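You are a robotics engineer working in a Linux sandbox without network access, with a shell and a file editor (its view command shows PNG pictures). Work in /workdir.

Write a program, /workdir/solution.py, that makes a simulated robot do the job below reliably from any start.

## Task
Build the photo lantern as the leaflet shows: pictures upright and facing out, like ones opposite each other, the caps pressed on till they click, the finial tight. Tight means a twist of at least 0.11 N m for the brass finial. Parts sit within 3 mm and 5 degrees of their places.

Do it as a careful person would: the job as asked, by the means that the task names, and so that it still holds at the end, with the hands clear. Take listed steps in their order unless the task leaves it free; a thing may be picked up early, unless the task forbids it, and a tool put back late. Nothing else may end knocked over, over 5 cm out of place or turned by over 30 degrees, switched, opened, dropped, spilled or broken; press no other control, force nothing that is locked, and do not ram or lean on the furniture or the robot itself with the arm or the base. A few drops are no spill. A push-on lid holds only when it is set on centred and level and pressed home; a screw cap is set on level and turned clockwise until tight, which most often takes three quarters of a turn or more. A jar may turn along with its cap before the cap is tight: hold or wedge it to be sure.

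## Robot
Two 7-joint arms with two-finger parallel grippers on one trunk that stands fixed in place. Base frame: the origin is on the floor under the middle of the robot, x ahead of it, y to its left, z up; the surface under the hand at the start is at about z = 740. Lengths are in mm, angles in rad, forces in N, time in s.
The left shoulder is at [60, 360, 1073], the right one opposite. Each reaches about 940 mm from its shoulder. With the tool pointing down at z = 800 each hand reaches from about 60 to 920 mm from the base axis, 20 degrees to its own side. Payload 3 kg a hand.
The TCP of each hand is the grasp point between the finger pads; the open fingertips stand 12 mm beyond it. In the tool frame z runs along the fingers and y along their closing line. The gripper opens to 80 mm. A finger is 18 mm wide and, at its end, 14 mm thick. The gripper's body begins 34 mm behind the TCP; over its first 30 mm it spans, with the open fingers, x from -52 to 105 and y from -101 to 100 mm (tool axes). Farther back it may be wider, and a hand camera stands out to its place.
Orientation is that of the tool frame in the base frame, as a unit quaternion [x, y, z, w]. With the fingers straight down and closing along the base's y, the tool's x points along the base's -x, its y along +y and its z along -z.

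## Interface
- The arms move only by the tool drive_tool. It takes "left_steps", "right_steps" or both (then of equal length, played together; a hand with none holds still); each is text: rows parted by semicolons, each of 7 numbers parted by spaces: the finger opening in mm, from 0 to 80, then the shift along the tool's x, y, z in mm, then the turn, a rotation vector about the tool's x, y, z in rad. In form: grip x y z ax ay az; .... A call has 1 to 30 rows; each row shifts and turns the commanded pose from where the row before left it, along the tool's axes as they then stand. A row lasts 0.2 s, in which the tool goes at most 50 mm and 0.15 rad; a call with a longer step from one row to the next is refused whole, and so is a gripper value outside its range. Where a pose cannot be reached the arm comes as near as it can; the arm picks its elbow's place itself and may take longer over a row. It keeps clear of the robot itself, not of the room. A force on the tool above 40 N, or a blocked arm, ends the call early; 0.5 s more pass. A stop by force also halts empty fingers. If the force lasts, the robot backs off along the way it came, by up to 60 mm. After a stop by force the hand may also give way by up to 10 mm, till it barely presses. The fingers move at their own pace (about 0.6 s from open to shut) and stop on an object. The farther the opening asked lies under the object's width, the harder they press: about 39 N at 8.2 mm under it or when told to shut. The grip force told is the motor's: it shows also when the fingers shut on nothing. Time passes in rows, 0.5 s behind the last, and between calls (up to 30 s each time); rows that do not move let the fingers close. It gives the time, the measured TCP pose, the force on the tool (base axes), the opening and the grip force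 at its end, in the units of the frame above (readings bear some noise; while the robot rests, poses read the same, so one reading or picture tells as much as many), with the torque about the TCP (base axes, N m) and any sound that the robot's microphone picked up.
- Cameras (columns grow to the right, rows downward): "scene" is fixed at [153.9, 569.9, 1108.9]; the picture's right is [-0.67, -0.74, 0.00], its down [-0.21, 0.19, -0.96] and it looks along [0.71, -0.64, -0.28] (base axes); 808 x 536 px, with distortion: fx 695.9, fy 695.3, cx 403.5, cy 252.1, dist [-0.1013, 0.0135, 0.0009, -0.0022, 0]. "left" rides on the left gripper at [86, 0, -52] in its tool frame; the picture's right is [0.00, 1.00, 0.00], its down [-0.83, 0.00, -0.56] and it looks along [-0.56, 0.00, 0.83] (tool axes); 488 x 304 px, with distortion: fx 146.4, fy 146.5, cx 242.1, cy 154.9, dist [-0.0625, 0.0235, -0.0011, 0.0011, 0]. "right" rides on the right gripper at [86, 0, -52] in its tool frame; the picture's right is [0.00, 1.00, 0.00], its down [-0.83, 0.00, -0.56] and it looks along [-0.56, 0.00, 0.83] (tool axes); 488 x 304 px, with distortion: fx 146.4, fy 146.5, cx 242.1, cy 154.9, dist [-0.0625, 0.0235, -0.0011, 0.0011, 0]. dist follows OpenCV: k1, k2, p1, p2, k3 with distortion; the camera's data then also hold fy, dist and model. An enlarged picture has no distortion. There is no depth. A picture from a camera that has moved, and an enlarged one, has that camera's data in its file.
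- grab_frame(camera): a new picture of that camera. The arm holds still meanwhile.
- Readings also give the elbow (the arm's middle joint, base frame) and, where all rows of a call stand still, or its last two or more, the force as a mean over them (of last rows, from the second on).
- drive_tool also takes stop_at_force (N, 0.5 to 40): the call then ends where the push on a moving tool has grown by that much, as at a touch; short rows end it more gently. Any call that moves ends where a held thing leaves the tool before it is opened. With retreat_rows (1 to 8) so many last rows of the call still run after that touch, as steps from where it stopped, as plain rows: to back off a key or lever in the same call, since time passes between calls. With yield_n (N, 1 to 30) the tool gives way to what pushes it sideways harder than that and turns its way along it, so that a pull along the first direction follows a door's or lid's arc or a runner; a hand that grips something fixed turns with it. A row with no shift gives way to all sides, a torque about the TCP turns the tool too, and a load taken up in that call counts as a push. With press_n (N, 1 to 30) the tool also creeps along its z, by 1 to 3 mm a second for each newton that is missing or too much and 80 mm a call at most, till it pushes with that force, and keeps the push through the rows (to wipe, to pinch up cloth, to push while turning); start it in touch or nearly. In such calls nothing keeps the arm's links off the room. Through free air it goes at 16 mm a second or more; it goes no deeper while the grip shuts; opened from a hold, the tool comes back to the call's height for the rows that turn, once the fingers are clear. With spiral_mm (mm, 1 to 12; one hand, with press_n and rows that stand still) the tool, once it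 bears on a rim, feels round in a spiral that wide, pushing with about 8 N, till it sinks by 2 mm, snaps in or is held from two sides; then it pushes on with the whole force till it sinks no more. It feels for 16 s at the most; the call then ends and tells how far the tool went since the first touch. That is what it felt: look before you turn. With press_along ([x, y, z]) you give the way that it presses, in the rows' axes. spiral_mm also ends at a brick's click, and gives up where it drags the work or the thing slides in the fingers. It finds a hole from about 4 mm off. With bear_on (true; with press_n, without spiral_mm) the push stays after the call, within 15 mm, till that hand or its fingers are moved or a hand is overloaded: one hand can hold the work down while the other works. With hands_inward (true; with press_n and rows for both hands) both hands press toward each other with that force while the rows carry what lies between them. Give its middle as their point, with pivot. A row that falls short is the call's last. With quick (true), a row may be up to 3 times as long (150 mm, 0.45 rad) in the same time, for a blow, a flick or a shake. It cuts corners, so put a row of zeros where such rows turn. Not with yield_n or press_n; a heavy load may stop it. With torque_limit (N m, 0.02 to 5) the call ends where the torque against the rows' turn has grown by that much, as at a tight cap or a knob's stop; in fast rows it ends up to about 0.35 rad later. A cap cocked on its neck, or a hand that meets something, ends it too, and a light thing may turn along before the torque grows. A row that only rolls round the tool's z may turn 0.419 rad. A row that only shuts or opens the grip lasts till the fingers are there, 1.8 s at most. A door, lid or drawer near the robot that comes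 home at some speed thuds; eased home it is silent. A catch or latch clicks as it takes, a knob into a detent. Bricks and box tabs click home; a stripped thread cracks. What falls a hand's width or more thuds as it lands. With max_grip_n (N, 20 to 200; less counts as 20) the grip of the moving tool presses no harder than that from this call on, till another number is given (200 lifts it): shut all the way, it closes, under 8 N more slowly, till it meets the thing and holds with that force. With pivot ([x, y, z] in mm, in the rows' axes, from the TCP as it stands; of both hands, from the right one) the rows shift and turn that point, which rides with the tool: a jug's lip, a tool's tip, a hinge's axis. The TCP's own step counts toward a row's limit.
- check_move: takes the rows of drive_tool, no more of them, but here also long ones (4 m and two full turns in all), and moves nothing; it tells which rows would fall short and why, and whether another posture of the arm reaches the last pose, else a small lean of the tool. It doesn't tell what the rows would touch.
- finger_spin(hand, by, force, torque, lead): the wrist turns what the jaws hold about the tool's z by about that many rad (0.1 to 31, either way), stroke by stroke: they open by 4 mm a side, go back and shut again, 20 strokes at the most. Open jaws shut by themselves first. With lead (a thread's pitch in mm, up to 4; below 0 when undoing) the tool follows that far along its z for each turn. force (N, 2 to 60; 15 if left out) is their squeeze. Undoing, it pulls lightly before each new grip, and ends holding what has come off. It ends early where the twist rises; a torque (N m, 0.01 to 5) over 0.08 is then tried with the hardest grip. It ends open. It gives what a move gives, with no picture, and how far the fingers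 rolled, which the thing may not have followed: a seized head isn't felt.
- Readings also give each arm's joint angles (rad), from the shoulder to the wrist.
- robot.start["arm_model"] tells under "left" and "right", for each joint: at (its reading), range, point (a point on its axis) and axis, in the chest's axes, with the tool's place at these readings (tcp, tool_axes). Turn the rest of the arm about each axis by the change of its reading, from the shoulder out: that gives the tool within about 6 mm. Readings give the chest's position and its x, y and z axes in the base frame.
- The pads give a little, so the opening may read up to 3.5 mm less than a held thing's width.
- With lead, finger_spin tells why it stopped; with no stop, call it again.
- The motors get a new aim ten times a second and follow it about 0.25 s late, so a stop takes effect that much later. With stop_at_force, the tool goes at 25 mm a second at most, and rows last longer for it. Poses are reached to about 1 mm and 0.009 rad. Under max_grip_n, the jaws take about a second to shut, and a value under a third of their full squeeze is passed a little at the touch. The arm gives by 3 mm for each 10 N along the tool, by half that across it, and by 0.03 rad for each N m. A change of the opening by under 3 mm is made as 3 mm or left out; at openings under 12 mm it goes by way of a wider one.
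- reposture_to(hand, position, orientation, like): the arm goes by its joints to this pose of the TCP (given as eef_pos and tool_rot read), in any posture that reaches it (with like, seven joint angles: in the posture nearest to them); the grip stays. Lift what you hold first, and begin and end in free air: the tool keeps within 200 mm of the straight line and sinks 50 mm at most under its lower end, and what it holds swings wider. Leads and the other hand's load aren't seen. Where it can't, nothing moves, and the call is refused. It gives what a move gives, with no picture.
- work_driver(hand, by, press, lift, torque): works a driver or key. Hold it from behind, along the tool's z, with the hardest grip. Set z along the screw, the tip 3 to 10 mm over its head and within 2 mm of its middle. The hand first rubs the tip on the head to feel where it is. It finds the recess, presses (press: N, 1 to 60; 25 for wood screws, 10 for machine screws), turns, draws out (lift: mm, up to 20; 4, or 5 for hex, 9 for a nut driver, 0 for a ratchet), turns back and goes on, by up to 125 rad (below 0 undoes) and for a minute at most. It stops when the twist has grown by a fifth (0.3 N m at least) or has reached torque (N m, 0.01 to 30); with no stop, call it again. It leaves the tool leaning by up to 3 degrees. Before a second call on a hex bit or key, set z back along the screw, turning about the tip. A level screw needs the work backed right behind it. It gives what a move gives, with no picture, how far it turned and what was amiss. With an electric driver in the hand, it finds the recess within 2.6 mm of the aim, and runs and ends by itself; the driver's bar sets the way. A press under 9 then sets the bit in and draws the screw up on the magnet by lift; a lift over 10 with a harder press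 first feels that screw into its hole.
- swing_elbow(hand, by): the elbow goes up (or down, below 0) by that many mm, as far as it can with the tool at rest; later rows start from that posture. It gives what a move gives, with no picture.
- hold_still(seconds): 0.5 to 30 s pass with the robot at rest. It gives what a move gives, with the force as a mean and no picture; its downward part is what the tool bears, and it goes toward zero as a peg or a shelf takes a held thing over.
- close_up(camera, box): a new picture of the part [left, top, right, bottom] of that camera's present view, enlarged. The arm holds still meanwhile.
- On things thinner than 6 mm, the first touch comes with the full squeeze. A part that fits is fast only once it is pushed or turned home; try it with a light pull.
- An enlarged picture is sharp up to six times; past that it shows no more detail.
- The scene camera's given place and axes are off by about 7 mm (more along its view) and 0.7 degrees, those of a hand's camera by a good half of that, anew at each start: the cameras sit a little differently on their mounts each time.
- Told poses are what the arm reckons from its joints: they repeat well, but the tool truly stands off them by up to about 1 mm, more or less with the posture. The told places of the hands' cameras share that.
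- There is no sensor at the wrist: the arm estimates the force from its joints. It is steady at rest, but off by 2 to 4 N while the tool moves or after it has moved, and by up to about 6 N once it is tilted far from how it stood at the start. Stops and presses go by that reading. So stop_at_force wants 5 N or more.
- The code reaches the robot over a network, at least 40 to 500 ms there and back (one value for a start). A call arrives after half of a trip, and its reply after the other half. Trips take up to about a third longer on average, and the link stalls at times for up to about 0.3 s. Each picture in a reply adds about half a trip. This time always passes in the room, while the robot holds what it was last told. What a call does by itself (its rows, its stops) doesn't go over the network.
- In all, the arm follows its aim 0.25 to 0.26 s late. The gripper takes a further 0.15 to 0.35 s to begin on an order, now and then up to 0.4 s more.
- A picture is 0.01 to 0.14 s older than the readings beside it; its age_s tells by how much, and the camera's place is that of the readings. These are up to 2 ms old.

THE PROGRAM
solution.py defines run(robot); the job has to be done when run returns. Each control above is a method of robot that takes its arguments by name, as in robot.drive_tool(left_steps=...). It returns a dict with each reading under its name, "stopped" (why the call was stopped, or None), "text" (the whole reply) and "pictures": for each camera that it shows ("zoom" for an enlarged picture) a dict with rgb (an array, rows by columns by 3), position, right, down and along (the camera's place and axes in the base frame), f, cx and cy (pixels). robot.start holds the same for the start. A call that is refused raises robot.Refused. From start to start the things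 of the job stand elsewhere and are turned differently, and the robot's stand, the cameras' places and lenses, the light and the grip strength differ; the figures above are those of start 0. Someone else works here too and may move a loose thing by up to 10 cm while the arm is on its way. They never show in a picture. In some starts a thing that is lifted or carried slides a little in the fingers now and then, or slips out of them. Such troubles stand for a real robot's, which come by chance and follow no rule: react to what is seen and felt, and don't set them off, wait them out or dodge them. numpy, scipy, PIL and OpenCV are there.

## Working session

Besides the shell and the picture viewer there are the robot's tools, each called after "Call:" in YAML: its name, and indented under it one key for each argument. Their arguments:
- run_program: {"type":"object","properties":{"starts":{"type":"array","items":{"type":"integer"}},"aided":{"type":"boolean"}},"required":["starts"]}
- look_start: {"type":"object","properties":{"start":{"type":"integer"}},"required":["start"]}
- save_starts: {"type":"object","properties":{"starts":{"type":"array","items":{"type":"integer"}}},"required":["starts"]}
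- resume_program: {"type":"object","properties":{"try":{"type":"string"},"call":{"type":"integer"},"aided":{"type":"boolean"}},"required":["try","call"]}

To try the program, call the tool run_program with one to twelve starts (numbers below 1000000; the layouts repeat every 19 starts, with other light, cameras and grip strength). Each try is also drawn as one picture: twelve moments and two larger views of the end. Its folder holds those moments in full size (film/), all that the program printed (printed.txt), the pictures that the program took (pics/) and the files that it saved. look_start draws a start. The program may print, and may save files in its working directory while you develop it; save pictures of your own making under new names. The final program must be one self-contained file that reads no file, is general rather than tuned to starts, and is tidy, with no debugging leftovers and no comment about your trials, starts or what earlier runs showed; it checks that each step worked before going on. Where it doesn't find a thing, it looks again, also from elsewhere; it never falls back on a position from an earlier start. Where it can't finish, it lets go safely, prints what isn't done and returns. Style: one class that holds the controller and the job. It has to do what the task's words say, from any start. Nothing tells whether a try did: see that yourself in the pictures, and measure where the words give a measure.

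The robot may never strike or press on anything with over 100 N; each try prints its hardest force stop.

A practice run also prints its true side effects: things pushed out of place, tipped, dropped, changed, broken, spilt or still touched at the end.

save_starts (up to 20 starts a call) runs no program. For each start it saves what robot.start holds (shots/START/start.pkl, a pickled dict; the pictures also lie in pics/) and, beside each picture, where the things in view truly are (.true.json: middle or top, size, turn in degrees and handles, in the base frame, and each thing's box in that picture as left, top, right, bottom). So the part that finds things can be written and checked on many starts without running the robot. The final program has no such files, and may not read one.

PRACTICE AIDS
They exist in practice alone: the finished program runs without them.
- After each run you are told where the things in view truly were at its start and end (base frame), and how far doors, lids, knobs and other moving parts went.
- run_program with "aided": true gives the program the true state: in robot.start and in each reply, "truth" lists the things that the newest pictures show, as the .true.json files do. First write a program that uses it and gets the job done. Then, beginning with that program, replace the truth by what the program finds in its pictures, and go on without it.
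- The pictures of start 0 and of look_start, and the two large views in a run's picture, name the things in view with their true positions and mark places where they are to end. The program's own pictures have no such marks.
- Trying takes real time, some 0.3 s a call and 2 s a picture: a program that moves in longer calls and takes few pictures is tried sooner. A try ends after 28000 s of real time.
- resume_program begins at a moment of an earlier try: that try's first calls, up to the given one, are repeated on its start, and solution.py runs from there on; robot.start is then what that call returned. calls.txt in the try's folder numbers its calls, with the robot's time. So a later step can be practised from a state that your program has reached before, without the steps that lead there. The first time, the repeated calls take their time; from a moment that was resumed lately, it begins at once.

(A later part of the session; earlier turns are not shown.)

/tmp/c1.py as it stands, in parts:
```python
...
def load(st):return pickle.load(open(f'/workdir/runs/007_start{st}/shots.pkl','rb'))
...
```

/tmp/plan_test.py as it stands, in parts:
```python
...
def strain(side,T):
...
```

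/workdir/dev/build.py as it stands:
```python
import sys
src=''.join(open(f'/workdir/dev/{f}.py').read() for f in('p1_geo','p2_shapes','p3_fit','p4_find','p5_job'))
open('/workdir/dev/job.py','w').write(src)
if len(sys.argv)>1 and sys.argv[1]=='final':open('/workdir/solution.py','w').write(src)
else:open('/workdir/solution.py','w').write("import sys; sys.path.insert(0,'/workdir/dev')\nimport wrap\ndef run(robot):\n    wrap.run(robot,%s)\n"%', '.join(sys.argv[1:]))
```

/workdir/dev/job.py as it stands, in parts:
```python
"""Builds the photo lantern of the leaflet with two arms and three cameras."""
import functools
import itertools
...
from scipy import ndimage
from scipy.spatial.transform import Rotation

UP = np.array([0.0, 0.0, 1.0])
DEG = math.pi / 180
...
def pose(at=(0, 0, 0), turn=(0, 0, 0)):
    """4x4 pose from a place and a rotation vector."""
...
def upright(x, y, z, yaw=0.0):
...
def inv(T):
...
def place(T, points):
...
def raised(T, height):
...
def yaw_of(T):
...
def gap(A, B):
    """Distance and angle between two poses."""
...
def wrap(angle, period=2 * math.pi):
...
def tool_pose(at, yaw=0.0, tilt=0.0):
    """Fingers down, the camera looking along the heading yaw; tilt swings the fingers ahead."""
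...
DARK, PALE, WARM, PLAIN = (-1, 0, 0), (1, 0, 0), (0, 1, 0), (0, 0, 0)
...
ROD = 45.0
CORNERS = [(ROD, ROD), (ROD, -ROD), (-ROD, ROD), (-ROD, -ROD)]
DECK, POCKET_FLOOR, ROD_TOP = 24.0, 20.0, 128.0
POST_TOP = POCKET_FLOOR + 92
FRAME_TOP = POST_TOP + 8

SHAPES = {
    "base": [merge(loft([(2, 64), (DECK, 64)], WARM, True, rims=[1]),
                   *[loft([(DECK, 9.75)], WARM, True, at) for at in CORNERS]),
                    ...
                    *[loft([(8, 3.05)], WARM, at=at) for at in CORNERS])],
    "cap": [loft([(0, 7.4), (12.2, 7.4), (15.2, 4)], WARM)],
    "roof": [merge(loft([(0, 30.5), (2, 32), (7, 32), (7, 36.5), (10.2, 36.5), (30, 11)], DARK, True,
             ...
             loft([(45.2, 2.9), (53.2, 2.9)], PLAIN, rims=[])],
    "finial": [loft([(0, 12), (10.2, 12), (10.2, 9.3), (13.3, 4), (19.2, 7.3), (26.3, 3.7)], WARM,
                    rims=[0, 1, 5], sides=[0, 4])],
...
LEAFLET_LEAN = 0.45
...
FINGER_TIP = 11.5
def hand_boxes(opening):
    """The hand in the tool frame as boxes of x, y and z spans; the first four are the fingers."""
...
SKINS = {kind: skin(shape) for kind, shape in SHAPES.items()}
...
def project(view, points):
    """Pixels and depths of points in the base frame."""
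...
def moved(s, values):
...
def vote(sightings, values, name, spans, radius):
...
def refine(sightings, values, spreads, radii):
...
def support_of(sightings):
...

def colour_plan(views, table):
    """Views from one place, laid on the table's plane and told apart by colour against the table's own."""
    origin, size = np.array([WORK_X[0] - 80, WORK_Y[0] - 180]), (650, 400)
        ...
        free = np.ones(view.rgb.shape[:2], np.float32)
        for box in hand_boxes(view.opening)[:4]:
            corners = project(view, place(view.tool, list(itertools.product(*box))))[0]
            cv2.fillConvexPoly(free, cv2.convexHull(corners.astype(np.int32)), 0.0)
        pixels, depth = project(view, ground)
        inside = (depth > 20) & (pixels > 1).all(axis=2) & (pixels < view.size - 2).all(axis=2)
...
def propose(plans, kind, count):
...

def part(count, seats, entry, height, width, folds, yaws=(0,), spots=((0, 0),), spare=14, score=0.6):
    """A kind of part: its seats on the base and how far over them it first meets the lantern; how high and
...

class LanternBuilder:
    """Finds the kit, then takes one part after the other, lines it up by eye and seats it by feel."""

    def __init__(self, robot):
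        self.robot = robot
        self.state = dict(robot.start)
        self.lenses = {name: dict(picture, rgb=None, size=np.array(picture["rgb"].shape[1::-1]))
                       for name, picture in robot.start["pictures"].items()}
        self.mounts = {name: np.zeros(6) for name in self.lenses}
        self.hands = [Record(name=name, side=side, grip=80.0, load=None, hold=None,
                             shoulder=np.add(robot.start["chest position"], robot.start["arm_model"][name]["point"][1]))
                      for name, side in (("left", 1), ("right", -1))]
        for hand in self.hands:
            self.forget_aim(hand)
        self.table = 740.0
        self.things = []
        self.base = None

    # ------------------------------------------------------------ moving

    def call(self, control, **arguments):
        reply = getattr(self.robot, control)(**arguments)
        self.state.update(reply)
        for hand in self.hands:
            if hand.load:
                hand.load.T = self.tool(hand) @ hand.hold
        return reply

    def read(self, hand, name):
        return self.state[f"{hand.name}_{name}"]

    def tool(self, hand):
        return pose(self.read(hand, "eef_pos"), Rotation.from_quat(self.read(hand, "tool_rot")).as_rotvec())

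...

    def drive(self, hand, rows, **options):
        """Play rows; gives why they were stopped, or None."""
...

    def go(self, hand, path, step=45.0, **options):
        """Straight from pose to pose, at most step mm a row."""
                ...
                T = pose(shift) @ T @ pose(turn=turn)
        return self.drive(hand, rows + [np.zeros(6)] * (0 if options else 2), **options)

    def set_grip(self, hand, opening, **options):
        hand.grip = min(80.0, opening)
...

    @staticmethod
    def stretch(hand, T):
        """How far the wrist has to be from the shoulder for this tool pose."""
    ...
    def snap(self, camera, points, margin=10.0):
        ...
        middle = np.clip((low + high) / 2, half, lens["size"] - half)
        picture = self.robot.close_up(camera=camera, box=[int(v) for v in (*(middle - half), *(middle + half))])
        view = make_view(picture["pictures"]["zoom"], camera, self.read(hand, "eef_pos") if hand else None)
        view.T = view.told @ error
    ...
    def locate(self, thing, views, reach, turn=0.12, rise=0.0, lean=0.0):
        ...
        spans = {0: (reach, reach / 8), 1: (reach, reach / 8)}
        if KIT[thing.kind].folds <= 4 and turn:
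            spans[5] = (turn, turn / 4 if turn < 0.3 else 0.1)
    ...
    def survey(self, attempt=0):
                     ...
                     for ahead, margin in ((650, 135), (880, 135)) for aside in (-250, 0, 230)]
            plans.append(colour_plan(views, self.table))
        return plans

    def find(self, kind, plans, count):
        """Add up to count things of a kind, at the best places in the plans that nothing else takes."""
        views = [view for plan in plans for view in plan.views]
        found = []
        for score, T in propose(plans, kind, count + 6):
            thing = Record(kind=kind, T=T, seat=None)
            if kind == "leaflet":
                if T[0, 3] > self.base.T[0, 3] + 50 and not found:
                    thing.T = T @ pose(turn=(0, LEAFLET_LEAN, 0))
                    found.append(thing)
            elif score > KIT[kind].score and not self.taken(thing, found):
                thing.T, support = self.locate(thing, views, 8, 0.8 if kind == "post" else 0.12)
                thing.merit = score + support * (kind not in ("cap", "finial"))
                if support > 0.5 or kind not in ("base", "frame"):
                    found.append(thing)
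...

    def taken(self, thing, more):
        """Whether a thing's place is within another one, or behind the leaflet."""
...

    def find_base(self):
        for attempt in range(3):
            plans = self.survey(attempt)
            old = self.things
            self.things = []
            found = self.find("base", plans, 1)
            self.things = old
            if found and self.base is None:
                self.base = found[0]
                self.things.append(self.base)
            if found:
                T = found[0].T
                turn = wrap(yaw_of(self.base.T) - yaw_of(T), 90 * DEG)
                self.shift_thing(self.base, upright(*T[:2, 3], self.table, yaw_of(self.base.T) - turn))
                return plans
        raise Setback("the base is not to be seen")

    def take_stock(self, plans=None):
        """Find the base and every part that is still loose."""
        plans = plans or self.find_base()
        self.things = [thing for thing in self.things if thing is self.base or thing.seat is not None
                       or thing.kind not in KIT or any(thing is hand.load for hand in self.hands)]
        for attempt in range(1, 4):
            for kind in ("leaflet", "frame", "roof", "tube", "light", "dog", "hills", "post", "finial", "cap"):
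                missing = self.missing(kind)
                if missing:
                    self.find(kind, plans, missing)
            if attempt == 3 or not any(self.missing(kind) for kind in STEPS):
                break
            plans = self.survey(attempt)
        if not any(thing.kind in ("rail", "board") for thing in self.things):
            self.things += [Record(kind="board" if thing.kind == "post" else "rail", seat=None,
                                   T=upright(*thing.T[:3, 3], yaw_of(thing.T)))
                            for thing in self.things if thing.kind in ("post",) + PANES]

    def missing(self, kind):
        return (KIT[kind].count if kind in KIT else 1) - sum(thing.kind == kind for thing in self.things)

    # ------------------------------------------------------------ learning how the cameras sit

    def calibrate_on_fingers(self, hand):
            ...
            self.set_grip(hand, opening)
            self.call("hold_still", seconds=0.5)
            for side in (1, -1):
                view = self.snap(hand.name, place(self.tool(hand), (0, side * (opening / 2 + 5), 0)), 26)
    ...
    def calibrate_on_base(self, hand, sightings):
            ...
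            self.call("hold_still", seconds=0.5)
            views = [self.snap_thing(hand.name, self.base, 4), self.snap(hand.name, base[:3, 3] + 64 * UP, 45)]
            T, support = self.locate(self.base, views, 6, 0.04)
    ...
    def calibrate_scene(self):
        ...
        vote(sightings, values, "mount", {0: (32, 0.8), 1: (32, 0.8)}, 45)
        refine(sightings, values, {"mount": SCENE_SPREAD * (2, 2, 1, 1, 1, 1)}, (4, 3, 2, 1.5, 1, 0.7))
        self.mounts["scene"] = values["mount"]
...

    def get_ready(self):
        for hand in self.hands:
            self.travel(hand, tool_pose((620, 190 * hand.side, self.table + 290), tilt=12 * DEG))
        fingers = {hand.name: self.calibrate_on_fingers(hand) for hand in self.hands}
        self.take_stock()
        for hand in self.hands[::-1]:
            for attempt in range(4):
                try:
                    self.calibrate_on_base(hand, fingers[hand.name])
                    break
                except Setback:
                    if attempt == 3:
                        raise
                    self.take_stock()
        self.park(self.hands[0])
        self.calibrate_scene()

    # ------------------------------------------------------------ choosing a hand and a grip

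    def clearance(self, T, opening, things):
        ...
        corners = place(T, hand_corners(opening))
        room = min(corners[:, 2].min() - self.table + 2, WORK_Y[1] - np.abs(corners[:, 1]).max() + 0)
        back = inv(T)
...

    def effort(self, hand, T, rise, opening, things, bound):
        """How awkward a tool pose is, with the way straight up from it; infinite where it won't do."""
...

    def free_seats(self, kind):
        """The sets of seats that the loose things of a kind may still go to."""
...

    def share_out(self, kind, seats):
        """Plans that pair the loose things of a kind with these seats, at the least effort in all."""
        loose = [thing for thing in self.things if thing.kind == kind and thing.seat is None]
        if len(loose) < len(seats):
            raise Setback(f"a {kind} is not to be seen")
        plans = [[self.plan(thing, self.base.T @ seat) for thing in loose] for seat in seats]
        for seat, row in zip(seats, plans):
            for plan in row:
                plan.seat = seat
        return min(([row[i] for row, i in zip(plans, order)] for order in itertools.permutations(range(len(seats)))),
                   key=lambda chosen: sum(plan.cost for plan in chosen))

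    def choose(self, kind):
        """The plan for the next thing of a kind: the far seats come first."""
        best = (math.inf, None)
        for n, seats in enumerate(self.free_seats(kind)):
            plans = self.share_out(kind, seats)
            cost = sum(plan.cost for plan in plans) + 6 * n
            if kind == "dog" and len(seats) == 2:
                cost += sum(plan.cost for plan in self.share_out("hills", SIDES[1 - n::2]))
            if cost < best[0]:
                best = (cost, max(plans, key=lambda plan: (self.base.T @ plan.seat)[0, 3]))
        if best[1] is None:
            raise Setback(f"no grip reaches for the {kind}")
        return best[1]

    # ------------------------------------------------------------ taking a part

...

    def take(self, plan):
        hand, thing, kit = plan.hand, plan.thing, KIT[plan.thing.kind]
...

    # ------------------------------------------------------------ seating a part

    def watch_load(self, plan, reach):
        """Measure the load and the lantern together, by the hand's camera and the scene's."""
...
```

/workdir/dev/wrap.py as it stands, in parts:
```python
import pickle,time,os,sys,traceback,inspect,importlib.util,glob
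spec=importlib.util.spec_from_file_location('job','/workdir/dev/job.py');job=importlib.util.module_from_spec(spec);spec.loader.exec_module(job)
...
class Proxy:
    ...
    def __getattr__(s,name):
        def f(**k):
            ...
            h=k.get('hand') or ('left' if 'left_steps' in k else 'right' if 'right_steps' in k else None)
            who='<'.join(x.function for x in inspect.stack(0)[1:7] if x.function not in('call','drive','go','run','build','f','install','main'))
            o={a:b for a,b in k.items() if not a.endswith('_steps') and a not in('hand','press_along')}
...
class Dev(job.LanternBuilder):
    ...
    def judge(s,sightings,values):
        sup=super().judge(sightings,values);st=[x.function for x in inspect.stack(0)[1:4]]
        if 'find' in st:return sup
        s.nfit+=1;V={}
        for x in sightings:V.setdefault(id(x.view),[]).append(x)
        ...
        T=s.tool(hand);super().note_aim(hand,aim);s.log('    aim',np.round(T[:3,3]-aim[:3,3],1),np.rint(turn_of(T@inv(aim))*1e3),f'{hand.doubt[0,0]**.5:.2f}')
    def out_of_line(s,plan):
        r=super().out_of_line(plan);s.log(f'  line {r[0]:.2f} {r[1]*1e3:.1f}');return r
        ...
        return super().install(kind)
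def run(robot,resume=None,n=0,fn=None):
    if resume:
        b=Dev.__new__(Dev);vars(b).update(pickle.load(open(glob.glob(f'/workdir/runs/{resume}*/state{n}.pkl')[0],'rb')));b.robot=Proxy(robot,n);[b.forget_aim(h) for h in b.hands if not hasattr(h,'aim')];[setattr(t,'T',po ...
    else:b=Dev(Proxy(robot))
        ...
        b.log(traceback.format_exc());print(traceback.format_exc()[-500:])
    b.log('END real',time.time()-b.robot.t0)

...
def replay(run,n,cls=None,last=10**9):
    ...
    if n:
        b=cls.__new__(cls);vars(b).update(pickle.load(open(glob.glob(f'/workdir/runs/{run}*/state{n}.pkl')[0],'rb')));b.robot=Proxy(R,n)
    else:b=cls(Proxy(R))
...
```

View /tmp/a.png

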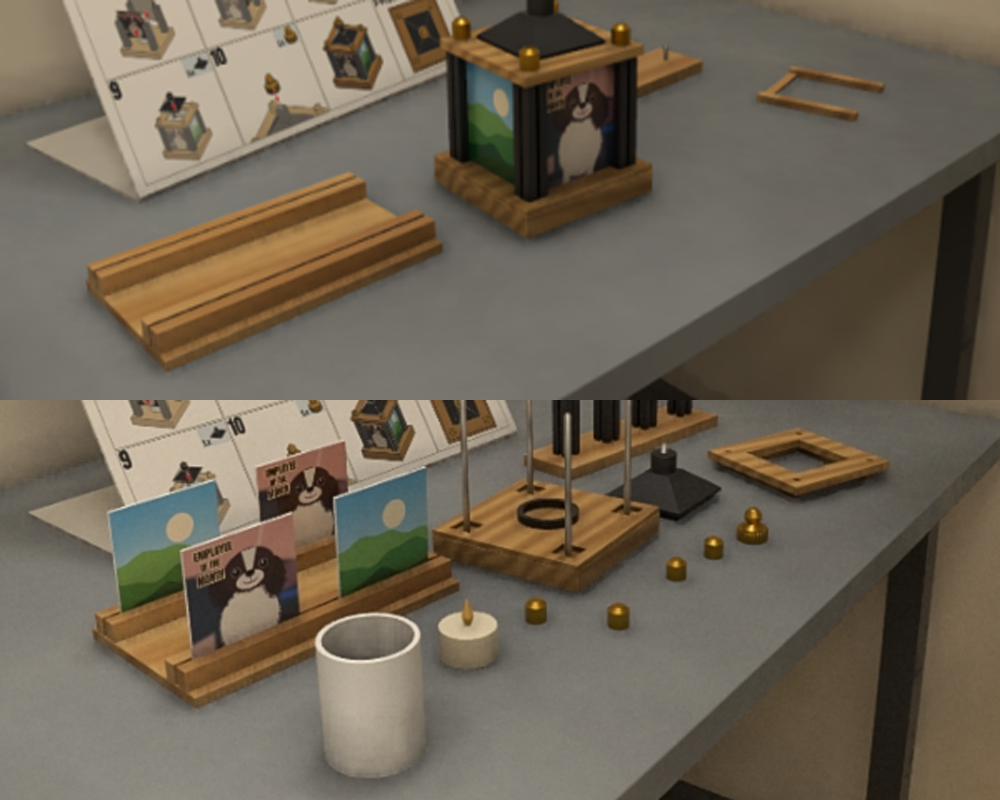

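```bash
cd /workdir/dev && cp p5_job.py p5_old.py && python3 - <<'E'
s=open('p5_job.py').read()
def cut(a,b):
    i=s.index(a);return i,(s.index(b,i) if b else len(s))
def put(a,b,new):
    global s
    i,j=cut(a,b);s=s[:i]+new+s[j:]

put('def part(count','class LanternBuilder','''def part(count, seats, entry, height, width, folds, yaws=(0,), spots=((0, 0),), spare=14, tilt=50, score=0.6, rest=2.0):
    """A kind of part. entry and rest: how far over its seat it first meets the lantern, and at most comes to
    rest. height, spots, yaws and tilt: where and how it is held. folds: into how many like turns it falls."""
    return Record(**locals())


SIDES = [upright(0, 0, DECK, k * 90 * DEG) @ pose((-ROD, 0, 0)) for k in range(4)]
PANE = dict(entry=POST_TOP - DECK, height=84.5, width=2.4, folds=1, yaws=(90, -90), spare=10, score=0.55,
            spots=[(0, 0), (0, -18), (0, 18)])
KIT = {
    "base": part(1, [], 0, POST_TOP + 13, 5, 1, yaws=range(0, 360, 30), tilt=15, score=0.4),
    "light": part(1, [pose((0, 0, DECK))], 7.3, 20.5, 37.8, 24),
    "tube": part(1, [pose((0, 0, DECK))], 7.3, 62, 56, 24, score=0.4),
    "post": part(4, [pose((*at, POCKET_FLOOR)) for at in CORNERS], ROD_TOP - POCKET_FLOOR, 86, 18, 4, score=0.9,
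                 rest=1.5),
    "dog": part(2, SIDES, **PANE),
    "hills": part(2, SIDES, **PANE),
    "frame": part(1, [pose((0, 0, POST_TOP))], ROD_TOP - POST_TOP, 6.5, 25, 4, yaws=(90, -90), spots=[(45.5, 0)]),
    "cap": part(4, [pose((*at, FRAME_TOP)) for at in CORNERS], ROD_TOP - FRAME_TOP, 14.5, 14.8, 24, rest=3.0),
    "roof": part(1, [pose((0, 0, FRAME_TOP - 7))], 7, 43.5, 21.6, 4, yaws=range(0, 90, 15)),
    "finial": part(1, [pose((0, 0, NECK_TOP))], 8.2, 13.5, 24, 24, tilt=0, rest=7.2),
}
STEPS = ("light", "tube", "post", "dog", "hills", "frame", "cap", "roof", "finial")
PANES = ("dog", "hills")
FULL_STRETCH, EASY_STRETCH = 712.0, 700.0
MOUNT_SPREAD = np.array([4, 4, 6, 0.005, 0.005, 0.005])
SCENE_SPREAD = np.array([16, 16, 16, 0.012, 0.012, 0.012])
POSE_SPREAD = np.array([0.3, 0.3, 0.3, 0.0007, 0.0007, 0.0007])
AIM_SCATTER = np.diag([0.4, 0.4, 0.4, 0.003, 0.003, 0.003]) ** 2
STILL = np.zeros(6)
Setback = RuntimeError


def item(kind, T):
    """A thing on the bench; once built in, seat is its pose on the base and fast tells that it needs no more."""
    return Record(kind=kind, T=T, seat=None, fast=False)


''')
put('    def __init__(self, robot):','    # ------------------------------------------------------------ moving','''    def __init__(self, robot):
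        self.robot = robot
        self.state = dict(robot.start)
        self.lenses = {name: dict(picture, rgb=None, size=np.array(picture["rgb"].shape[1::-1]))
                       for name, picture in robot.start["pictures"].items()}
        self.mounts = {name: np.zeros(6) for name in self.lenses}
        self.scene_helps = False
        self.hands = []
        for name, side in (("left", 1), ("right", -1)):
            shoulder = np.add(robot.start["chest position"], robot.start["arm_model"][name]["point"][1])
            self.hands.append(Record(name=name, side=side, shoulder=shoulder, grip=80.0, load=None, hold=None,
                                     plan=None, calibrated=False))
            self.forget_aim(self.hands[-1])
        self.table = 740.0
        self.things = []
        self.base = None
        self.rack_drawn = False
        self.heard = ""

''')
put('    def call(self, control','    def read(self','''    def call(self, control, **arguments):
        try:
            reply = getattr(self.robot, control)(**arguments)
        except self.robot.Refused as refusal:
            raise Setback(f"{control} was refused: {refusal}") from refusal
        self.state.update(reply)
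        self.heard += str(reply.get("heard", ""))
        for hand in self.hands:
            if hand.load:
                hand.load.T = self.tool(hand) @ hand.hold
        return reply

''')
put('    def drive(self, hand','    def go(self','''    def grips(self, hand, kind):
        """Whether the fingers stand as wide as they do on such a thing."""
        return max(KIT[kind].width - 5, 0.5) < self.read(hand, "width") < KIT[kind].width + 2

    def drive(self, hand, rows, **options):
        """Play rows; gives why they were stopped, or None."""
        for first in range(0, len(rows), 30):
            some = rows[first:first + 30]
            text = ";".join(" ".join(f"{v:.6f}" for v in (hand.grip, *row)) for row in some)
            stopped = self.call("drive_tool", **{hand.name + "_steps": text}, **options)["stopped"]
            if stopped or "press_n" in options:
                self.forget_aim(hand)
            elif np.any(some):
                self.note_aim(hand, functools.reduce(np.matmul, [pose(row[:3], row[3:]) for row in some], hand.aim))
            if hand.load and not self.grips(hand, hand.load.kind):
                kind, hand.load = hand.load.kind, None
                raise Setback(f"the {kind} has slipped out")
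            if stopped:
                return stopped
        return None

''')
s=s.replace("rows + [np.zeros(6)] * (0 if options else 2)","rows + [STILL] * (0 if options else 2)")
put('    def set_grip(self','    @staticmethod\n    def stretch','''    def set_grip(self, hand, opening):
        hand.grip = min(80.0, opening)
        self.drive(hand, [STILL] * 2)

    def press(self, hand, force, rows, **options):
        """Push straight down with this force for so many rows."""
        down = [float(v) for v in -UP @ self.tool(hand)[:3, :3]]
        self.drive(hand, [STILL] * rows, press_n=force, press_along=down, **options)

''')
s=s.replace('''        picture = self.robot.close_up(camera=camera, box=[int(v) for v in (*(middle - half), *(middle + half))])
''','''        picture = self.call("close_up", camera=camera, box=[int(v) for v in (*(middle - half), *(middle + half))])
''')
s=s.replace('''        if KIT[thing.kind].folds <= 4 and turn:''','''        if KIT[thing.kind].folds <= 4:''')
s=s.replace('''            plans.append(colour_plan(views, self.table))
        return plans''','''            plans.append(colour_plan(views, self.table, self.known_to_be_in_the_way()))
        return plans

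    def known_to_be_in_the_way(self):
        """Points all over the lantern's parts and the hands' loads, which aren't to be taken for loose things."""
        return [place(thing.T, SKINS[thing.kind]) for thing in self.things
                if thing.seat is not None or any(thing is hand.load for hand in self.hands)]''')
put('    def find(self, kind','    def taken(self','''    def find(self, kind, plans, count):
        """Add up to count things of a kind, at the best places in the plans that nothing else takes."""
        views = [view for plan in plans for view in plan.views]
        found = []
        for score, T in propose(plans, kind, count + 6):
            thing = item(kind, T)
            if score > KIT[kind].score and not self.taken(thing, found):
                thing.T, support = self.locate(thing, views, 8, 0.8 if kind == "post" else 0.12)
                thing.merit = score + support * (kind not in ("cap", "finial"))
                if support > 0.5 or kind != "frame":
                    found.append(thing)
        self.things += sorted(found, key=lambda thing: -thing.merit)[:count]

''')
put('    def find_base(self','    # ------------------------------------------------------------ learning','''    def find_base(self):
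        """Look for the base where it was, then all over the bench; gives the plans that show it."""
        for attempt in range(3):
            plans = self.survey(attempt)
            views = [view for plan in plans for view in plan.views]
            places = [T for score, T in propose(plans, "base", 4) if score > KIT["base"].score or self.base]
            known = self.base and self.base.T
            if self.base:
                places = [known] + [T @ pose(turn=(0, 0, 90 * DEG * round(yaw_of(inv(T) @ known) / (90 * DEG))))
                                    for T in places]
            base, fits = self.base or item("base", np.eye(4)), []
            self.things = [thing for thing in self.things if thing is base or thing.seat is not None
                           or thing.kind not in KIT or any(thing is hand.load for hand in self.hands)]
            for T in places:
                self.shift_thing(base, T)
                fits.append(self.locate(base, views, 8))
            T, support = max(fits, key=lambda fit: fit[1], default=(None, 0))
            if self.base:
                self.shift_thing(base, T if support > 0.5 else known)
            elif support > 0.5:
                base.T, self.base = T, base
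                self.things.append(base)
            if support > 0.5:
                return plans
        raise Setback("the base is not to be seen")

    def find_leaflet(self, plans):
        places = [T for _, T in propose(plans, "leaflet", 6) if T[0, 3] > self.base.T[0, 3] + 50]
        if places and not self.all_of("leaflet"):
            self.things.append(item("leaflet", places[0] @ pose(turn=(0, LEAFLET_LEAN, 0))))

    def take_stock(self):
        """Find the base and every part that is still loose."""
        plans = self.find_base()
        for attempt in (1, 2, None):
            for kind in ("frame", "roof", "tube", "light", "dog", "hills", "post", "finial", "cap"):
                if self.missing(kind):
                    self.find(kind, plans, self.missing(kind))
            if attempt is None or not any(self.missing(kind) for kind in STEPS):
                break
            plans = self.survey(attempt)
        for holder, kinds in (("rail", PANES), ("board", ("post",))):
            standing = self.loose(*kinds)
            if len(standing) == 4 or not self.all_of(holder):
                self.things = [thing for thing in self.things if thing.kind != holder]
                self.things += [item(holder, upright(*thing.T[:3, 3], yaw_of(thing.T))) for thing in standing]

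    def all_of(self, *kinds):
        return [thing for thing in self.things if thing.kind in kinds]

    def loose(self, *kinds):
        return [thing for thing in self.lying_about() if thing.kind in kinds and thing.seat is None]

    def missing(self, kind):
        return KIT[kind].count - len(self.all_of(kind))

''')
s=s.replace('''            self.call("hold_still", seconds=0.5)
            views = [self.snap_thing(hand.name, self.base, 4)''','''            views = [self.snap_thing(hand.name, self.base, 4)''')
s=s.replace('{"mount": SCENE_SPREAD * (2, 2, 1, 1, 1, 1)}','{"mount": SCENE_SPREAD}')
put('    def get_ready(self','    # ------------------------------------------------------------ choosing','''    def get_ready(self):
        """Calibrate what cameras still need it, then find the kit."""
        fresh = [hand for hand in self.hands if not hand.calibrated]
        for hand in fresh:
            self.travel(hand, tool_pose((620, 190 * hand.side, self.table + 290), tilt=12 * DEG))
        fingers = {hand.name: self.calibrate_on_fingers(hand) for hand in fresh}
        if fresh:
            self.find_leaflet(self.find_base())
        for hand in fresh[::-1]:
            self.calibrate_on_base(hand, fingers[hand.name])
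            hand.calibrated = True
        self.take_stock()
        if not self.scene_helps and not any(thing.seat is not None for thing in self.things):
            self.park(self.hands[0])
            self.calibrate_scene()

''')
s=s.replace(".max() + 0)",".max())")
put('    def effort(self','    def free_seats(self','''    def strain(self, hand, T, rise):
        """How awkward a tool pose is for the arm, with the way straight up from it; infinite out of reach."""
        stretch = max(self.stretch(hand, raised(T, h)) for h in (0, rise))
        twist = abs(self.twist(hand, T)[1]) / DEG
        if stretch > FULL_STRETCH or twist > 152:
            return math.inf
        return (max(stretch - 685, 0) / 14) ** 2 + (max(twist - 90, 0) / 45) ** 2 + (stretch + twist) / 400

    def easiest(self, hand, thing, T, grip, rise, leans=(0,)):
        """The least awkward of the like ways to put the tool to a thing at T, as (effort, tool pose)."""
        kit, ways, best = KIT[thing.kind], [], (math.inf, None)
        things = [other for other in self.things
                  if other is not thing and not (thing is self.base and other.seat is not None)]
        for lean, k in itertools.product(leans, range(kit.folds)):
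            tool = T @ pose(turn=(0, 0, 2 * math.pi * k / kit.folds)) @ grip @ pose(turn=(lean * DEG, 0, 0))
            ways.append((abs(lean) * 0.6 + self.strain(hand, tool, rise), tool))
        for cost, tool in sorted(ways, key=lambda way: way[0]):
            if cost >= best[0]:
                break
            room = self.clearance(tool, kit.width + kit.spare, things)
            cost += max(9 - room, 0) ** 2 / 16 if room > 1 else math.inf
            if cost < best[0]:
                best = (cost, tool)
        return best

    def plan(self, things, goals, spots=None):
        """For each goal and thing, the best free hand and grip to take the thing and put it there."""
        kit = KIT[things[0].kind]
        spots = spots or kit.spots
        leans = range(-18, 19) if things[0].kind in PANES else (0,)
        plans = [[Record(cost=math.inf) for _ in things] for _ in goals]
        for tilt in sorted(range(-kit.tilt, kit.tilt + 1, 5), key=abs):
            dip = FINGER_TIP * (math.cos(tilt * DEG) - 1) + 9 * abs(math.sin(tilt * DEG))
            for hand, yaw, spot in itertools.product(self.hands, kit.yaws, spots):
                cost = (tilt / 20) ** 2 + (0.5 if spot != spots[0] else 0)
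                grip = tool_pose((*spot, kit.height + dip), yaw * DEG, tilt * DEG)
                taking = functools.cache(lambda i: self.easiest(hand, things[i], things[i].T, grip, 30, leans))
                for goal, row in zip(goals, plans):
                    if hand.load or cost + 3 >= max(plan.cost for plan in row):
                        continue
                    effort, put = self.easiest(hand, things[0], goal, grip, kit.entry + 10)
                    for i, thing in enumerate(things):
                        if cost + effort + 1.5 < row[i].cost and cost + effort + taking(i)[0] < row[i].cost:
                            row[i] = Record(cost=cost + effort + taking(i)[0], hand=hand, thing=thing, grip=grip,
                                            take=inv(thing.T) @ taking(i)[1], put=put)
        return plans

    def handle(self, thing, goal, spots=None):
        plan = self.plan([thing], [goal], spots)[0][0]
        if plan.cost == math.inf:
            raise Setback(f"no grip reaches the {thing.kind}")
        return plan

''')
put('    def share_out(self','    # ------------------------------------------------------------ taking a part','''    def share_out(self, kind, seats):
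        """Plans that pair the loose things of a kind with these seats: as many as can be, at the least effort."""
        loose = self.loose(kind)
        if not loose:
            raise Setback(f"a {kind} is not to be seen")
        plans = self.plan(loose, [self.base.T @ seat for seat in seats])
        for seat, row in zip(seats, plans):
            for plan in row:
                plan.seat, plan.cost = seat, min(plan.cost, 1e3)
        return [plans[i][k] for i, k in zip(*linear_sum_assignment([[plan.cost for plan in row] for row in plans]))]

    def choose(self, kind):
        """The plan for the next thing of a kind: the far seats come first."""
        options = []
        for n, seats in enumerate(self.free_seats(kind)):
            plans = self.share_out(kind, seats)
            cost = sum(plan.cost for plan in plans) + 6 * n
            if kind == "dog" and len(seats) == 2 and self.loose("hills"):
                cost += sum(plan.cost for plan in self.share_out("hills", SIDES[1 - n::2]))
            options += [(cost, -(self.base.T @ plan.seat)[0, 3], plan) for plan in plans if plan.cost < 1e3]
        if not options:
            raise Setback(f"no grip reaches the {kind}")
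        return min(options, key=lambda option: option[:2])[2]

''')
put('    def take(self, plan','    # ------------------------------------------------------------ seating a part','''    def reach_for(self, plan):
        """Put the open fingers round a thing, looking at it on the way."""
        hand, thing, kit = plan.hand, plan.thing, KIT[plan.thing.kind]
        self.park(self.other(hand))
        hand.grip = min(80.0, kit.width + kit.spare)
        goal, views = thing.T @ plan.take, []
        if thing.kind in PANES:
            self.travel(hand, pose(-80 * thing.T[:3, 0]) @ goal)
            goal = self.follow(plan, views, 8)
        self.travel(hand, goal)
        goal = self.follow(plan, views, 4 if views else 8)
        over = place(thing.T, SKINS[thing.kind])[:, 2].max() - goal[2, 3] + 22
        stopped = self.go(hand, [raised(goal, over)], 30)
        if not stopped:
            views.append(None)
            stopped = self.go(hand, [self.follow(plan, views, 3)], 30, stop_at_force=9)
        if stopped:
            raise Setback(f"the hand met something over the {thing.kind}")

    def grasp(self, plan):
        self.reach_for(plan)
        self.set_grip(plan.hand, 0)
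        if not self.grips(plan.hand, plan.thing.kind):
            raise Setback(f"the fingers missed the {plan.thing.kind}")

    def take(self, plan):
        hand = plan.hand
        self.grasp(plan)
        hand.load, hand.hold, hand.plan, plan.origin = plan.thing, inv(plan.grip), plan, hand.aim
        if self.go(hand, [raised(hand.aim, 20)], 5):
            raise Setback(f"the {plan.thing.kind} does not come up")

    def let_go(self, hand, kind):
        hand.load = None
        self.set_grip(hand, KIT[kind].width + 10)
        self.go(hand, [raised(hand.aim, 30)], 15)

    # ------------------------------------------------------------ drawing near what is out of reach

    def way_in(self, movers, stretch, limit):
        """The free shift of some things along the bench that eases the reach most; None if none helps."""
        def footprint(things):
            points = np.vstack([place(thing.T, SKINS[thing.kind]) for thing in things])
            return points[points[:, 2] < self.table + 30, :2]

        own = footprint(movers)
        others = KDTree(footprint([thing for thing in self.lying_about() if all(thing is not m for m in movers)]))
        room = min(6.0, others.query(own)[0].min() - 0.5)
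        best = (max(stretch(np.zeros(3)) - EASY_STRETCH, 0) - 3, None)
        for heading in np.arange(120, 241, 15) * DEG:
            for distance in range(6, limit + 1, 4):
                shift = distance * np.array([math.cos(heading), math.sin(heading), 0])
                if others.query(own + shift[:2])[0].min() < room:
                    break
                cost = max(stretch(shift) - EASY_STRETCH + 8, 0) + 0.1 * distance + 0.4 * max(distance - 42, 0) - 8
                if cost < best[0]:
                    best = (cost, shift)
        return best[1]

    def drag(self, thing, shift, spots=None):
        plan = self.handle(thing, pose(shift) @ thing.T, spots)
        self.grasp(plan)
        self.go(plan.hand, [pose(shift) @ plan.hand.aim], 4, stop_at_force=25)
        self.let_go(plan.hand, thing.kind)

    def draw_base_in(self):
        """Pull the base nearer by a rod if the upright tool could not get to the finial's seat."""
        def stretch(shift):
            T = pose(shift) @ self.base.T @ tool_pose((0, 0, NECK_TOP + 32))
            return min(self.stretch(hand, T) for hand in self.hands)

        built = [thing for thing in self.things if thing.seat is not None]
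        if stretch(np.zeros(3)) > FULL_STRETCH - 4 and not any(thing.kind == "frame" for thing in built):
            shift = self.way_in([self.base] + built, stretch, 110)
            if shift is not None:
                self.drag(self.base, shift, [max(CORNERS, key=lambda at: self.base.T[:3, :2] @ at @ shift)])
                self.shift_thing(self.base, pose(shift) @ self.base.T)
                self.take_stock()

    def draw_rack_in(self):
        """Pull the rack a little nearer by a front pane if the hand could not stand upright over a back one."""
        panes = self.loose(*PANES)

        def stretch(shift):
            return max(min(self.stretch(hand, pose(shift) @ pane.T @ tool_pose((0, 0, 114), 90 * DEG, tilt * DEG))
                           for hand in self.hands for tilt in (-15, 0, 15)) for pane in panes)

        if len(panes) == 4 and not self.rack_drawn and stretch(np.zeros(3)) > FULL_STRETCH - 6:
            shift = self.way_in(panes + self.all_of("rail"), stretch, 42)
            if shift is not None:
                self.drag(min(panes, key=lambda pane: pane.T[0, 3]), shift)
                self.rack_drawn = True
                self.take_stock()

''')
s=s.replace("            views.append(None)\n","")
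put('    def watch_load(self',None,'''    def measure(self, plan, reach):
        """Measure a part and the lantern together, by the hand's camera and the scene's.

        Gives how well the pictures bear the part out. It is first sought where it should be, then more widely.
        """
        hand, thing, base = plan.hand, plan.thing, self.base.T
        mouth = raised(base @ plan.seat, KIT[thing.kind].entry)
        views = [self.snap_thing(hand.name, thing, 6), self.snap_thing(hand.name, self.base, 5)]
        if hand.load and thing.T[2, 3] > mouth[2, 3]:
            foot = SKINS[thing.kind][SKINS[thing.kind][:, 2] < 12]
            views.append(self.snap(hand.name, [place(T, foot) for T in (mouth, thing.T)], 8))
        if self.scene_helps:
            views += [self.snap_thing("scene", thing, 8), self.snap_thing("scene", self.base, 8)]
        if hand.load:
            frame, spans = self.tool(hand), {0: (10, 0.6), 2: (12, 0.7), 4: (0.15, 0.012)}
            tight, wide = np.array([0.7, 0.3, 0.7, 0.004, 0.006, 0.004]), np.array([6, 0.5, 8, 0.01, 0.1, 0.01])
        else:
            frame, spans = thing.T, {0: (6, 0.6), 1: (6, 0.6), 2: (12, 0.7)}
            tight, wide = np.array([0.7, 0.7, 0.7, 0.004, 0.004, 0.02]), np.array([4, 4, 8, 0.03, 0.03, 0.05])
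        spreads = dict(base=np.array([reach, reach, 0.6, 0.001, 0.001, 0.004 * reach]), part=tight,
                       scene=np.array([1.5, 1.5, 1.5, 0.001, 0.001, 0.002]))
        hosts = [self.base] + [other for other in self.all_of("frame", "roof") if other.fast]
        spreads.update({host.kind: np.array([0.5, 0.5, 0.4, 0.002, 0.002, 0.01]) for host in hosts[1:]})
        values = {name: np.zeros(6) for name in spreads}
        of_part, of_base = [], []
        for view in views:
            drift = [("scene", base, 1)] if view.camera == "scene" else []
            of_part.append(self.sight(view, thing, [("part", frame, 1)] + drift))
            for host in hosts:
                own = [] if host is self.base else [(host.kind, host.T, 1)]
                of_base.append(self.sight(view, host, own + [("base", base, 1)] + drift))
        near = [s for s in of_base if s.view.camera != "scene"]
        if reach > 3:
            vote(near, values, "base", {0: (reach, 0.6), 1: (reach, 0.6), 5: (0.008 * reach, 0.01)}, 2 * reach)
        refine(of_base, values, spreads, (2.5, 1.6))
        refine(of_part + of_base, values, spreads, (2, 1.4, 1, 0.7))
        self.judge(of_part + of_base, values)
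        if support_of(of_base if sum(s.count for s in near) < 40 else near) < 0.5:
            raise Setback("the base is not where it was")
        support = support_of(of_part)
        if support < 0.8:
            slid = dict(values, part=np.zeros(6))
            vote(of_part, slid, "part", spans, 24)
            refine(of_part + of_base, slid, dict(spreads, part=wide), (2, 1.4, 1, 0.7))
            self.judge(of_part + of_base, slid)
            if support_of(of_part) > max(support + 0.1, 0.55):
                values, support = slid, support_of(of_part)
        for host, s in zip(hosts, near):
            self.shift_thing(host, moved(s, values))
        thing.T = moved(of_part[0], values)
        if hand.load:
            hand.hold = inv(frame) @ thing.T
        return support

    def seated(self, plan, T):
        """The pose of a part in its seat that lies nearest in turn to T."""
        seat = self.base.T @ plan.seat
        for host in self.all_of({"roof": "frame", "finial": "roof"}.get(plan.thing.kind)):
            seat = host.T @ inv(host.seat) @ plan.seat
        folds, turn = KIT[plan.thing.kind].folds, yaw_of(inv(seat) @ T)
        return seat @ pose(turn=(0, 0, turn - wrap(turn, 2 * math.pi / folds) * (folds <= 4)))

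    def seat_goal(self, plan):
        """The tool pose that has the load in its seat."""
        return self.seated(plan, plan.put @ plan.hand.hold) @ inv(plan.hand.hold)

    def off_seat(self, plan, T):
        """How far a part at T is beside its seat, over it, and turned from it."""
        seat = self.seated(plan, T)
        away = T[:3, 3] - seat[:3, 3]
        return math.hypot(*away[:2]), float(away[2]), gap(T, seat)[1]

    def line_up(self, plan):
        """Bring the load just over its seat, till the cameras show it in line."""
        hand, thing, kit = plan.hand, plan.thing, KIT[plan.thing.kind]
        self.travel(hand, raised(self.seat_goal(plan), kit.entry + 6))
        if self.measure(plan, 7) < 0.35:
            raise Setback(f"the {thing.kind} is not in the fingers as it should be")
        if self.off_seat(plan, thing.T)[1] > kit.entry + 35:
            self.go(hand, [raised(self.seat_goal(plan), kit.entry + 20)], 25)
        for height in (6, 5, 4, 4):
            if self.go(hand, [raised(self.seat_goal(plan), kit.entry + height)], 20, stop_at_force=9):
                raise Setback(f"the {thing.kind} met something over its seat")
            self.drive(hand, [STILL])
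            self.measure(plan, 3)
            beside, _, angle = self.off_seat(plan, hand.aim @ hand.hold)
            if beside < 0.45 and angle < 0.008:
                break

    def lower(self, plan, feel):
        """Let the load down into its seat, with feel also feeling round for it; tells whether it is there."""
        hand, thing, kit = plan.hand, plan.thing, KIT[plan.thing.kind]
        goal = self.seat_goal(plan)
        legs = [(kit.entry + 3, 5)] + [(kit.entry - 6, 1.5), (7, 5)] * (kit.entry > 30) + [(-1.5, 1.5)]
        for force in (7, 10):
            for height, step in legs:
                if hand.aim[2, 3] > goal[2, 3] + height - 2 and self.go(hand, [raised(goal, height)], step,
                                                                        stop_at_force=force):
                    break
            if self.off_seat(plan, thing.T)[1] < kit.rest:
                break
            if feel and force == 7:
                self.press(hand, 9, 5, spiral_mm=2.5)
                goal = pose((*(hand.aim - goal)[:2, 3], 0)) @ goal
        felt = self.off_seat(plan, thing.T)[1]
        if felt > kit.rest:
            return False
        self.drive(hand, [STILL])
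        self.measure(plan, 2)
        beside, over, _ = self.off_seat(plan, thing.T)
        return beside < 3 and over < kit.rest + 1

    def confirm(self, plan):
        """Look whether a part that the hand has left sits in its seat, and note it as built in."""
        thing, kit = plan.thing, KIT[plan.thing.kind]
        thing.T = self.seated(plan, thing.T)
        support = self.measure(plan, 2)
        beside, over, angle = self.off_seat(plan, thing.T)
        if support < 0.3 or beside > 3 or over > max(kit.rest, 3) or angle > 5 * DEG:
            raise Setback(f"the {thing.kind} does not sit in its seat")
        thing.seat = plan.seat @ pose(turn=(0, 0, yaw_of(inv(self.base.T @ plan.seat) @ self.seated(plan, thing.T))))
        return over

    # ------------------------------------------------------------ making fast

    def click_on(self, plan):
        """Press a cap home with the shut fingertips; tells whether it was heard to click."""
        hand, thing = plan.hand, plan.thing
        if "snap" not in self.heard:
            self.set_grip(hand, 0)
            top = pose(place(thing.T, (0, 0, CAP_TOP)))
            top[:3, :3] = hand.aim[:3, :3]
            top = top @ pose((0, 0, -FINGER_TIP))
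            self.go(hand, [raised(top, 6)])
            self.go(hand, [raised(top, -5)], 1.5, stop_at_force=7)
            self.press(hand, 29, 10)
            if "snap" not in self.heard:
                self.go(hand, [raised(hand.aim, -14)], 0.7, stop_at_force=36 - self.read(hand, "wrist_force")[2])
            self.go(hand, [raised(top, 25)], 15)
        return "snap" in self.heard

    def screw_on(self, hand):
        """Spin the finial down till the twist rises, and once more to be sure; tells whether it is tight."""
        hand.load, tight = None, False
        for _ in range(6):
            reply = self.call("finger_spin", hand=hand.name, by=1.0 if tight else 20, lead=1.0,
                              force=39 if tight else 18, torque=0.25 if tight else 0.17)
            self.forget_aim(hand)
            was_tight, tight = tight, "torque asked for" in str(reply["stopped"])
            if was_tight and tight:
                return True
        return False

    # ------------------------------------------------------------ the steps

    def put_in(self, plan):
        hand, thing = plan.hand, plan.thing
        for attempt in range(3):
            self.line_up(plan)
            self.heard = ""
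            if self.lower(plan, feel=attempt > 0):
                break
        else:
            raise Setback(f"the {thing.kind} does not go in")
        self.finish(plan)

    def finish(self, plan):
        """With the fingers round a seated part: make it fast, leave it and check it."""
        hand, thing = plan.hand, plan.thing
        fast = thing.kind != "finial" or self.screw_on(hand)
        self.let_go(hand, thing.kind)
        over = self.confirm(plan)
        thing.fast = self.click_on(plan) if thing.kind == "cap" else fast and over < 3
        if not thing.fast:
            raise Setback(f"the {thing.kind} is not fast")

    def advance(self, kind):
        """Get one more part of a kind built in, going on from wherever it was left."""
        self.draw_base_in()
        for hand in self.hands:
            if hand.load:
                plan = hand.plan
                plan.put = self.easiest(hand, plan.thing, self.base.T @ plan.seat, inv(hand.hold), KIT[kind].entry + 10)[1]
                if plan.put is None:
                    self.put_back(hand)
                    raise Setback(f"the {kind} can't be seated with this grip")
                self.park(self.other(hand))
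                return self.put_in(plan)
        for thing in self.all_of(kind):
            if thing.seat is not None and not thing.fast:
                plan = self.handle(thing, thing.T)
                plan.seat = thing.seat
                self.reach_for(plan)
                return self.finish(plan)
        if kind in PANES:
            self.draw_rack_in()
        plan = self.choose(kind)
        self.take(plan)
        return self.put_in(plan)

    def put_back(self, hand):
        """Set the load down where it was taken from."""
        plan = hand.plan
        goal = plan.origin @ inv(plan.grip) @ inv(hand.hold)
        self.travel(hand, goal)
        self.go(hand, [raised(goal, 20)], 20)
        self.go(hand, [raised(goal, -1.5)], 2, stop_at_force=7)
        self.let_go(hand, plan.thing.kind)

    def back_off(self):
        """Take both hands straight up out of whatever went wrong."""
        for hand in self.hands:
            self.forget_aim(hand)
            if not hand.load and self.read(hand, "grip_force") > 5:
                self.set_grip(hand, self.read(hand, "width") + 8)
            top = self.lifted(hand, hand.aim)
            if gap(hand.aim, top)[0] > 1:
                self.go(hand, [raised(hand.aim, min(20, gap(hand.aim, top)[0]))], 5)
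                self.go(hand, [top], 20)

    def lacking(self, kind):
        return KIT[kind].count - sum(thing.fast for thing in self.all_of(kind))

    def build(self):
        """Step by step through the leaflet; after a setback look at the bench anew and go on."""
        ready, setbacks = False, 0
        while any(self.lacking(kind) for kind in STEPS) and setbacks < 7:
            try:
                if not ready:
                    self.back_off()
                    self.get_ready()
                self.advance(next(kind for kind in STEPS if self.lacking(kind)))
                ready, setbacks = True, 0
            except Setback as setback:
                self.report(f"Setback: {setback}.")
                ready, setbacks = False, setbacks + 1
        self.leave()

    def leave(self):
        """Let go safely, take the hands clear and tell what is not done."""
        for action in [self.back_off] + [functools.partial(self.put_back, hand) for hand in self.hands if hand.load] \\
                + [functools.partial(self.park, hand) for hand in self.hands]:
            with contextlib.suppress(Setback):
                action()
        left = [f"{self.lacking(kind)} {kind}" for kind in STEPS if self.lacking(kind)]
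        self.report("Not built in: " + ", ".join(left) + "." if left else "The lantern is built.")

    def report(self, text):
        print(text)


def run(robot):
    LanternBuilder(robot).build()
''')
open('p5_job.py','w').write(s)

s=open('p1_geo.py').read()
s=s.replace("import functools","import contextlib\nimport functools").replace("from scipy.spatial.transform","from scipy.optimize import linear_sum_assignment\nfrom scipy.spatial import KDTree\nfrom scipy.spatial.transform")
open('p1_geo.py','w').write(s)
s=open('p2_shapes.py').read()
s=s.replace("FRAME_TOP = POST_TOP + 8\n","FRAME_TOP = POST_TOP + 8\nNECK_TOP = FRAME_TOP + 38\nCAP_TOP = 15.2\n")
s=s.replace("(15.2, 4)], WARM)","(CAP_TOP, 4)], PLAIN)").replace("(26.3, 3.7)], WARM,","(26.3, 3.7)], PLAIN,")
open('p2_shapes.py','w').write(s)
s=open('p4_find.py').read()
s=s.replace('def colour_plan(views, table):\n    """Views from one place, laid on the table\'s plane and told apart by colour against the table\'s own."""','def colour_plan(views, table, masks):\n    """Views from one place, laid on the table\'s plane and told apart by colour against the table\'s own.\n\n    The fingers are left out, and so is what lies behind each set of points in masks.\n    """')
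s=s.replace('''        for box in hand_boxes(view.opening)[:4]:
            corners = project(view, place(view.tool, list(itertools.product(*box))))[0]
            cv2.fillConvexPoly(free, cv2.convexHull(corners.astype(np.int32)), 0.0)
''','''        fingers = [place(view.tool, list(itertools.product(*box))) for box in hand_boxes(view.opening)[:4]]
        for points in fingers + masks:
            pixels, depth = project(view, points)
            if depth.min() > 10:
                cv2.fillConvexPoly(free, cv2.convexHull(pixels.astype(np.int32)), 0.0)
''')
open('p4_find.py','w').write(s)

s=open('wrap.py').read()
a=s.index("    def out_of_line(s,plan)");b=s.index("def run(robot,resume")
s=s[:a]+'''    def off_seat(s,plan,T):
        r=super().off_seat(plan,T);w=inspect.stack(0)[1].function
        if getattr(s,'_l',None)!=r:s.log(f'  off<{w} {r[0]:.2f} {r[1]:.2f} {r[2]*1e3:.1f}')
        s._l=r;return r
    def report(s,text):s.log('REPORT',text,'| call',s.robot.n);print(text)
    def way_in(s,*a):
        r=super().way_in(*a);s.log('WAY',r,a[1](np.zeros(3)));return r
    def advance(s,kind):
        d={k:v for k,v in vars(s).items() if k!='robot'};d['state']={k:v for k,v in s.state.items() if k!='pictures'}
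        pickle.dump(d,open(f'state{s.robot.n}.pkl','wb'));s.log(f'==== {kind} call {s.robot.n} real {time.time()-s.robot.t0:.0f} cpu {time.process_time():.0f}')
        return super().advance(kind)
    resumed=False
    def get_ready(s):
        if s.resumed:s.resumed=False;return
        super().get_ready()
    def back_off(s):
        if not s.resumed:super().back_off()
'''+s[b:]
s=s.replace("b.robot=Proxy(robot,n);","b.robot=Proxy(robot,n);b.resumed=True;").replace("b.robot=Proxy(R,n)","b.robot=Proxy(R,n);b.resumed=True")
s=s.replace("if 'find' in st:return sup","if 'find' in st:return sup\n        if 'find_base' in st:s.log(f'  base? {sup:.2f}',moved(sightings[0],values)[:2,3]);return sup")
s=s.replace("not in('call','drive','go','run','build','f','install','main')","not in('call','drive','go','run','build','f','advance','put_in','main')")
s=s.replace("b.log('END real',time.time()-b.robot.t0)","b.log(f'END real {time.time()-b.robot.t0:.0f} cpu {time.process_time():.0f}')")
s=s.replace("import pickle,time,os,sys","import os;os.environ['OMP_NUM_THREADS']=os.environ['OPENBLAS_NUM_THREADS']='1'\nimport pickle,time,os,sys")
open('wrap.py','w').write(s)
E
python3 build.py && python3 -c "import wrap" && python3 -m pyflakes job.py 2>/dev/null; awk 'length>120' job.py | wc -l
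```

```text
7
```

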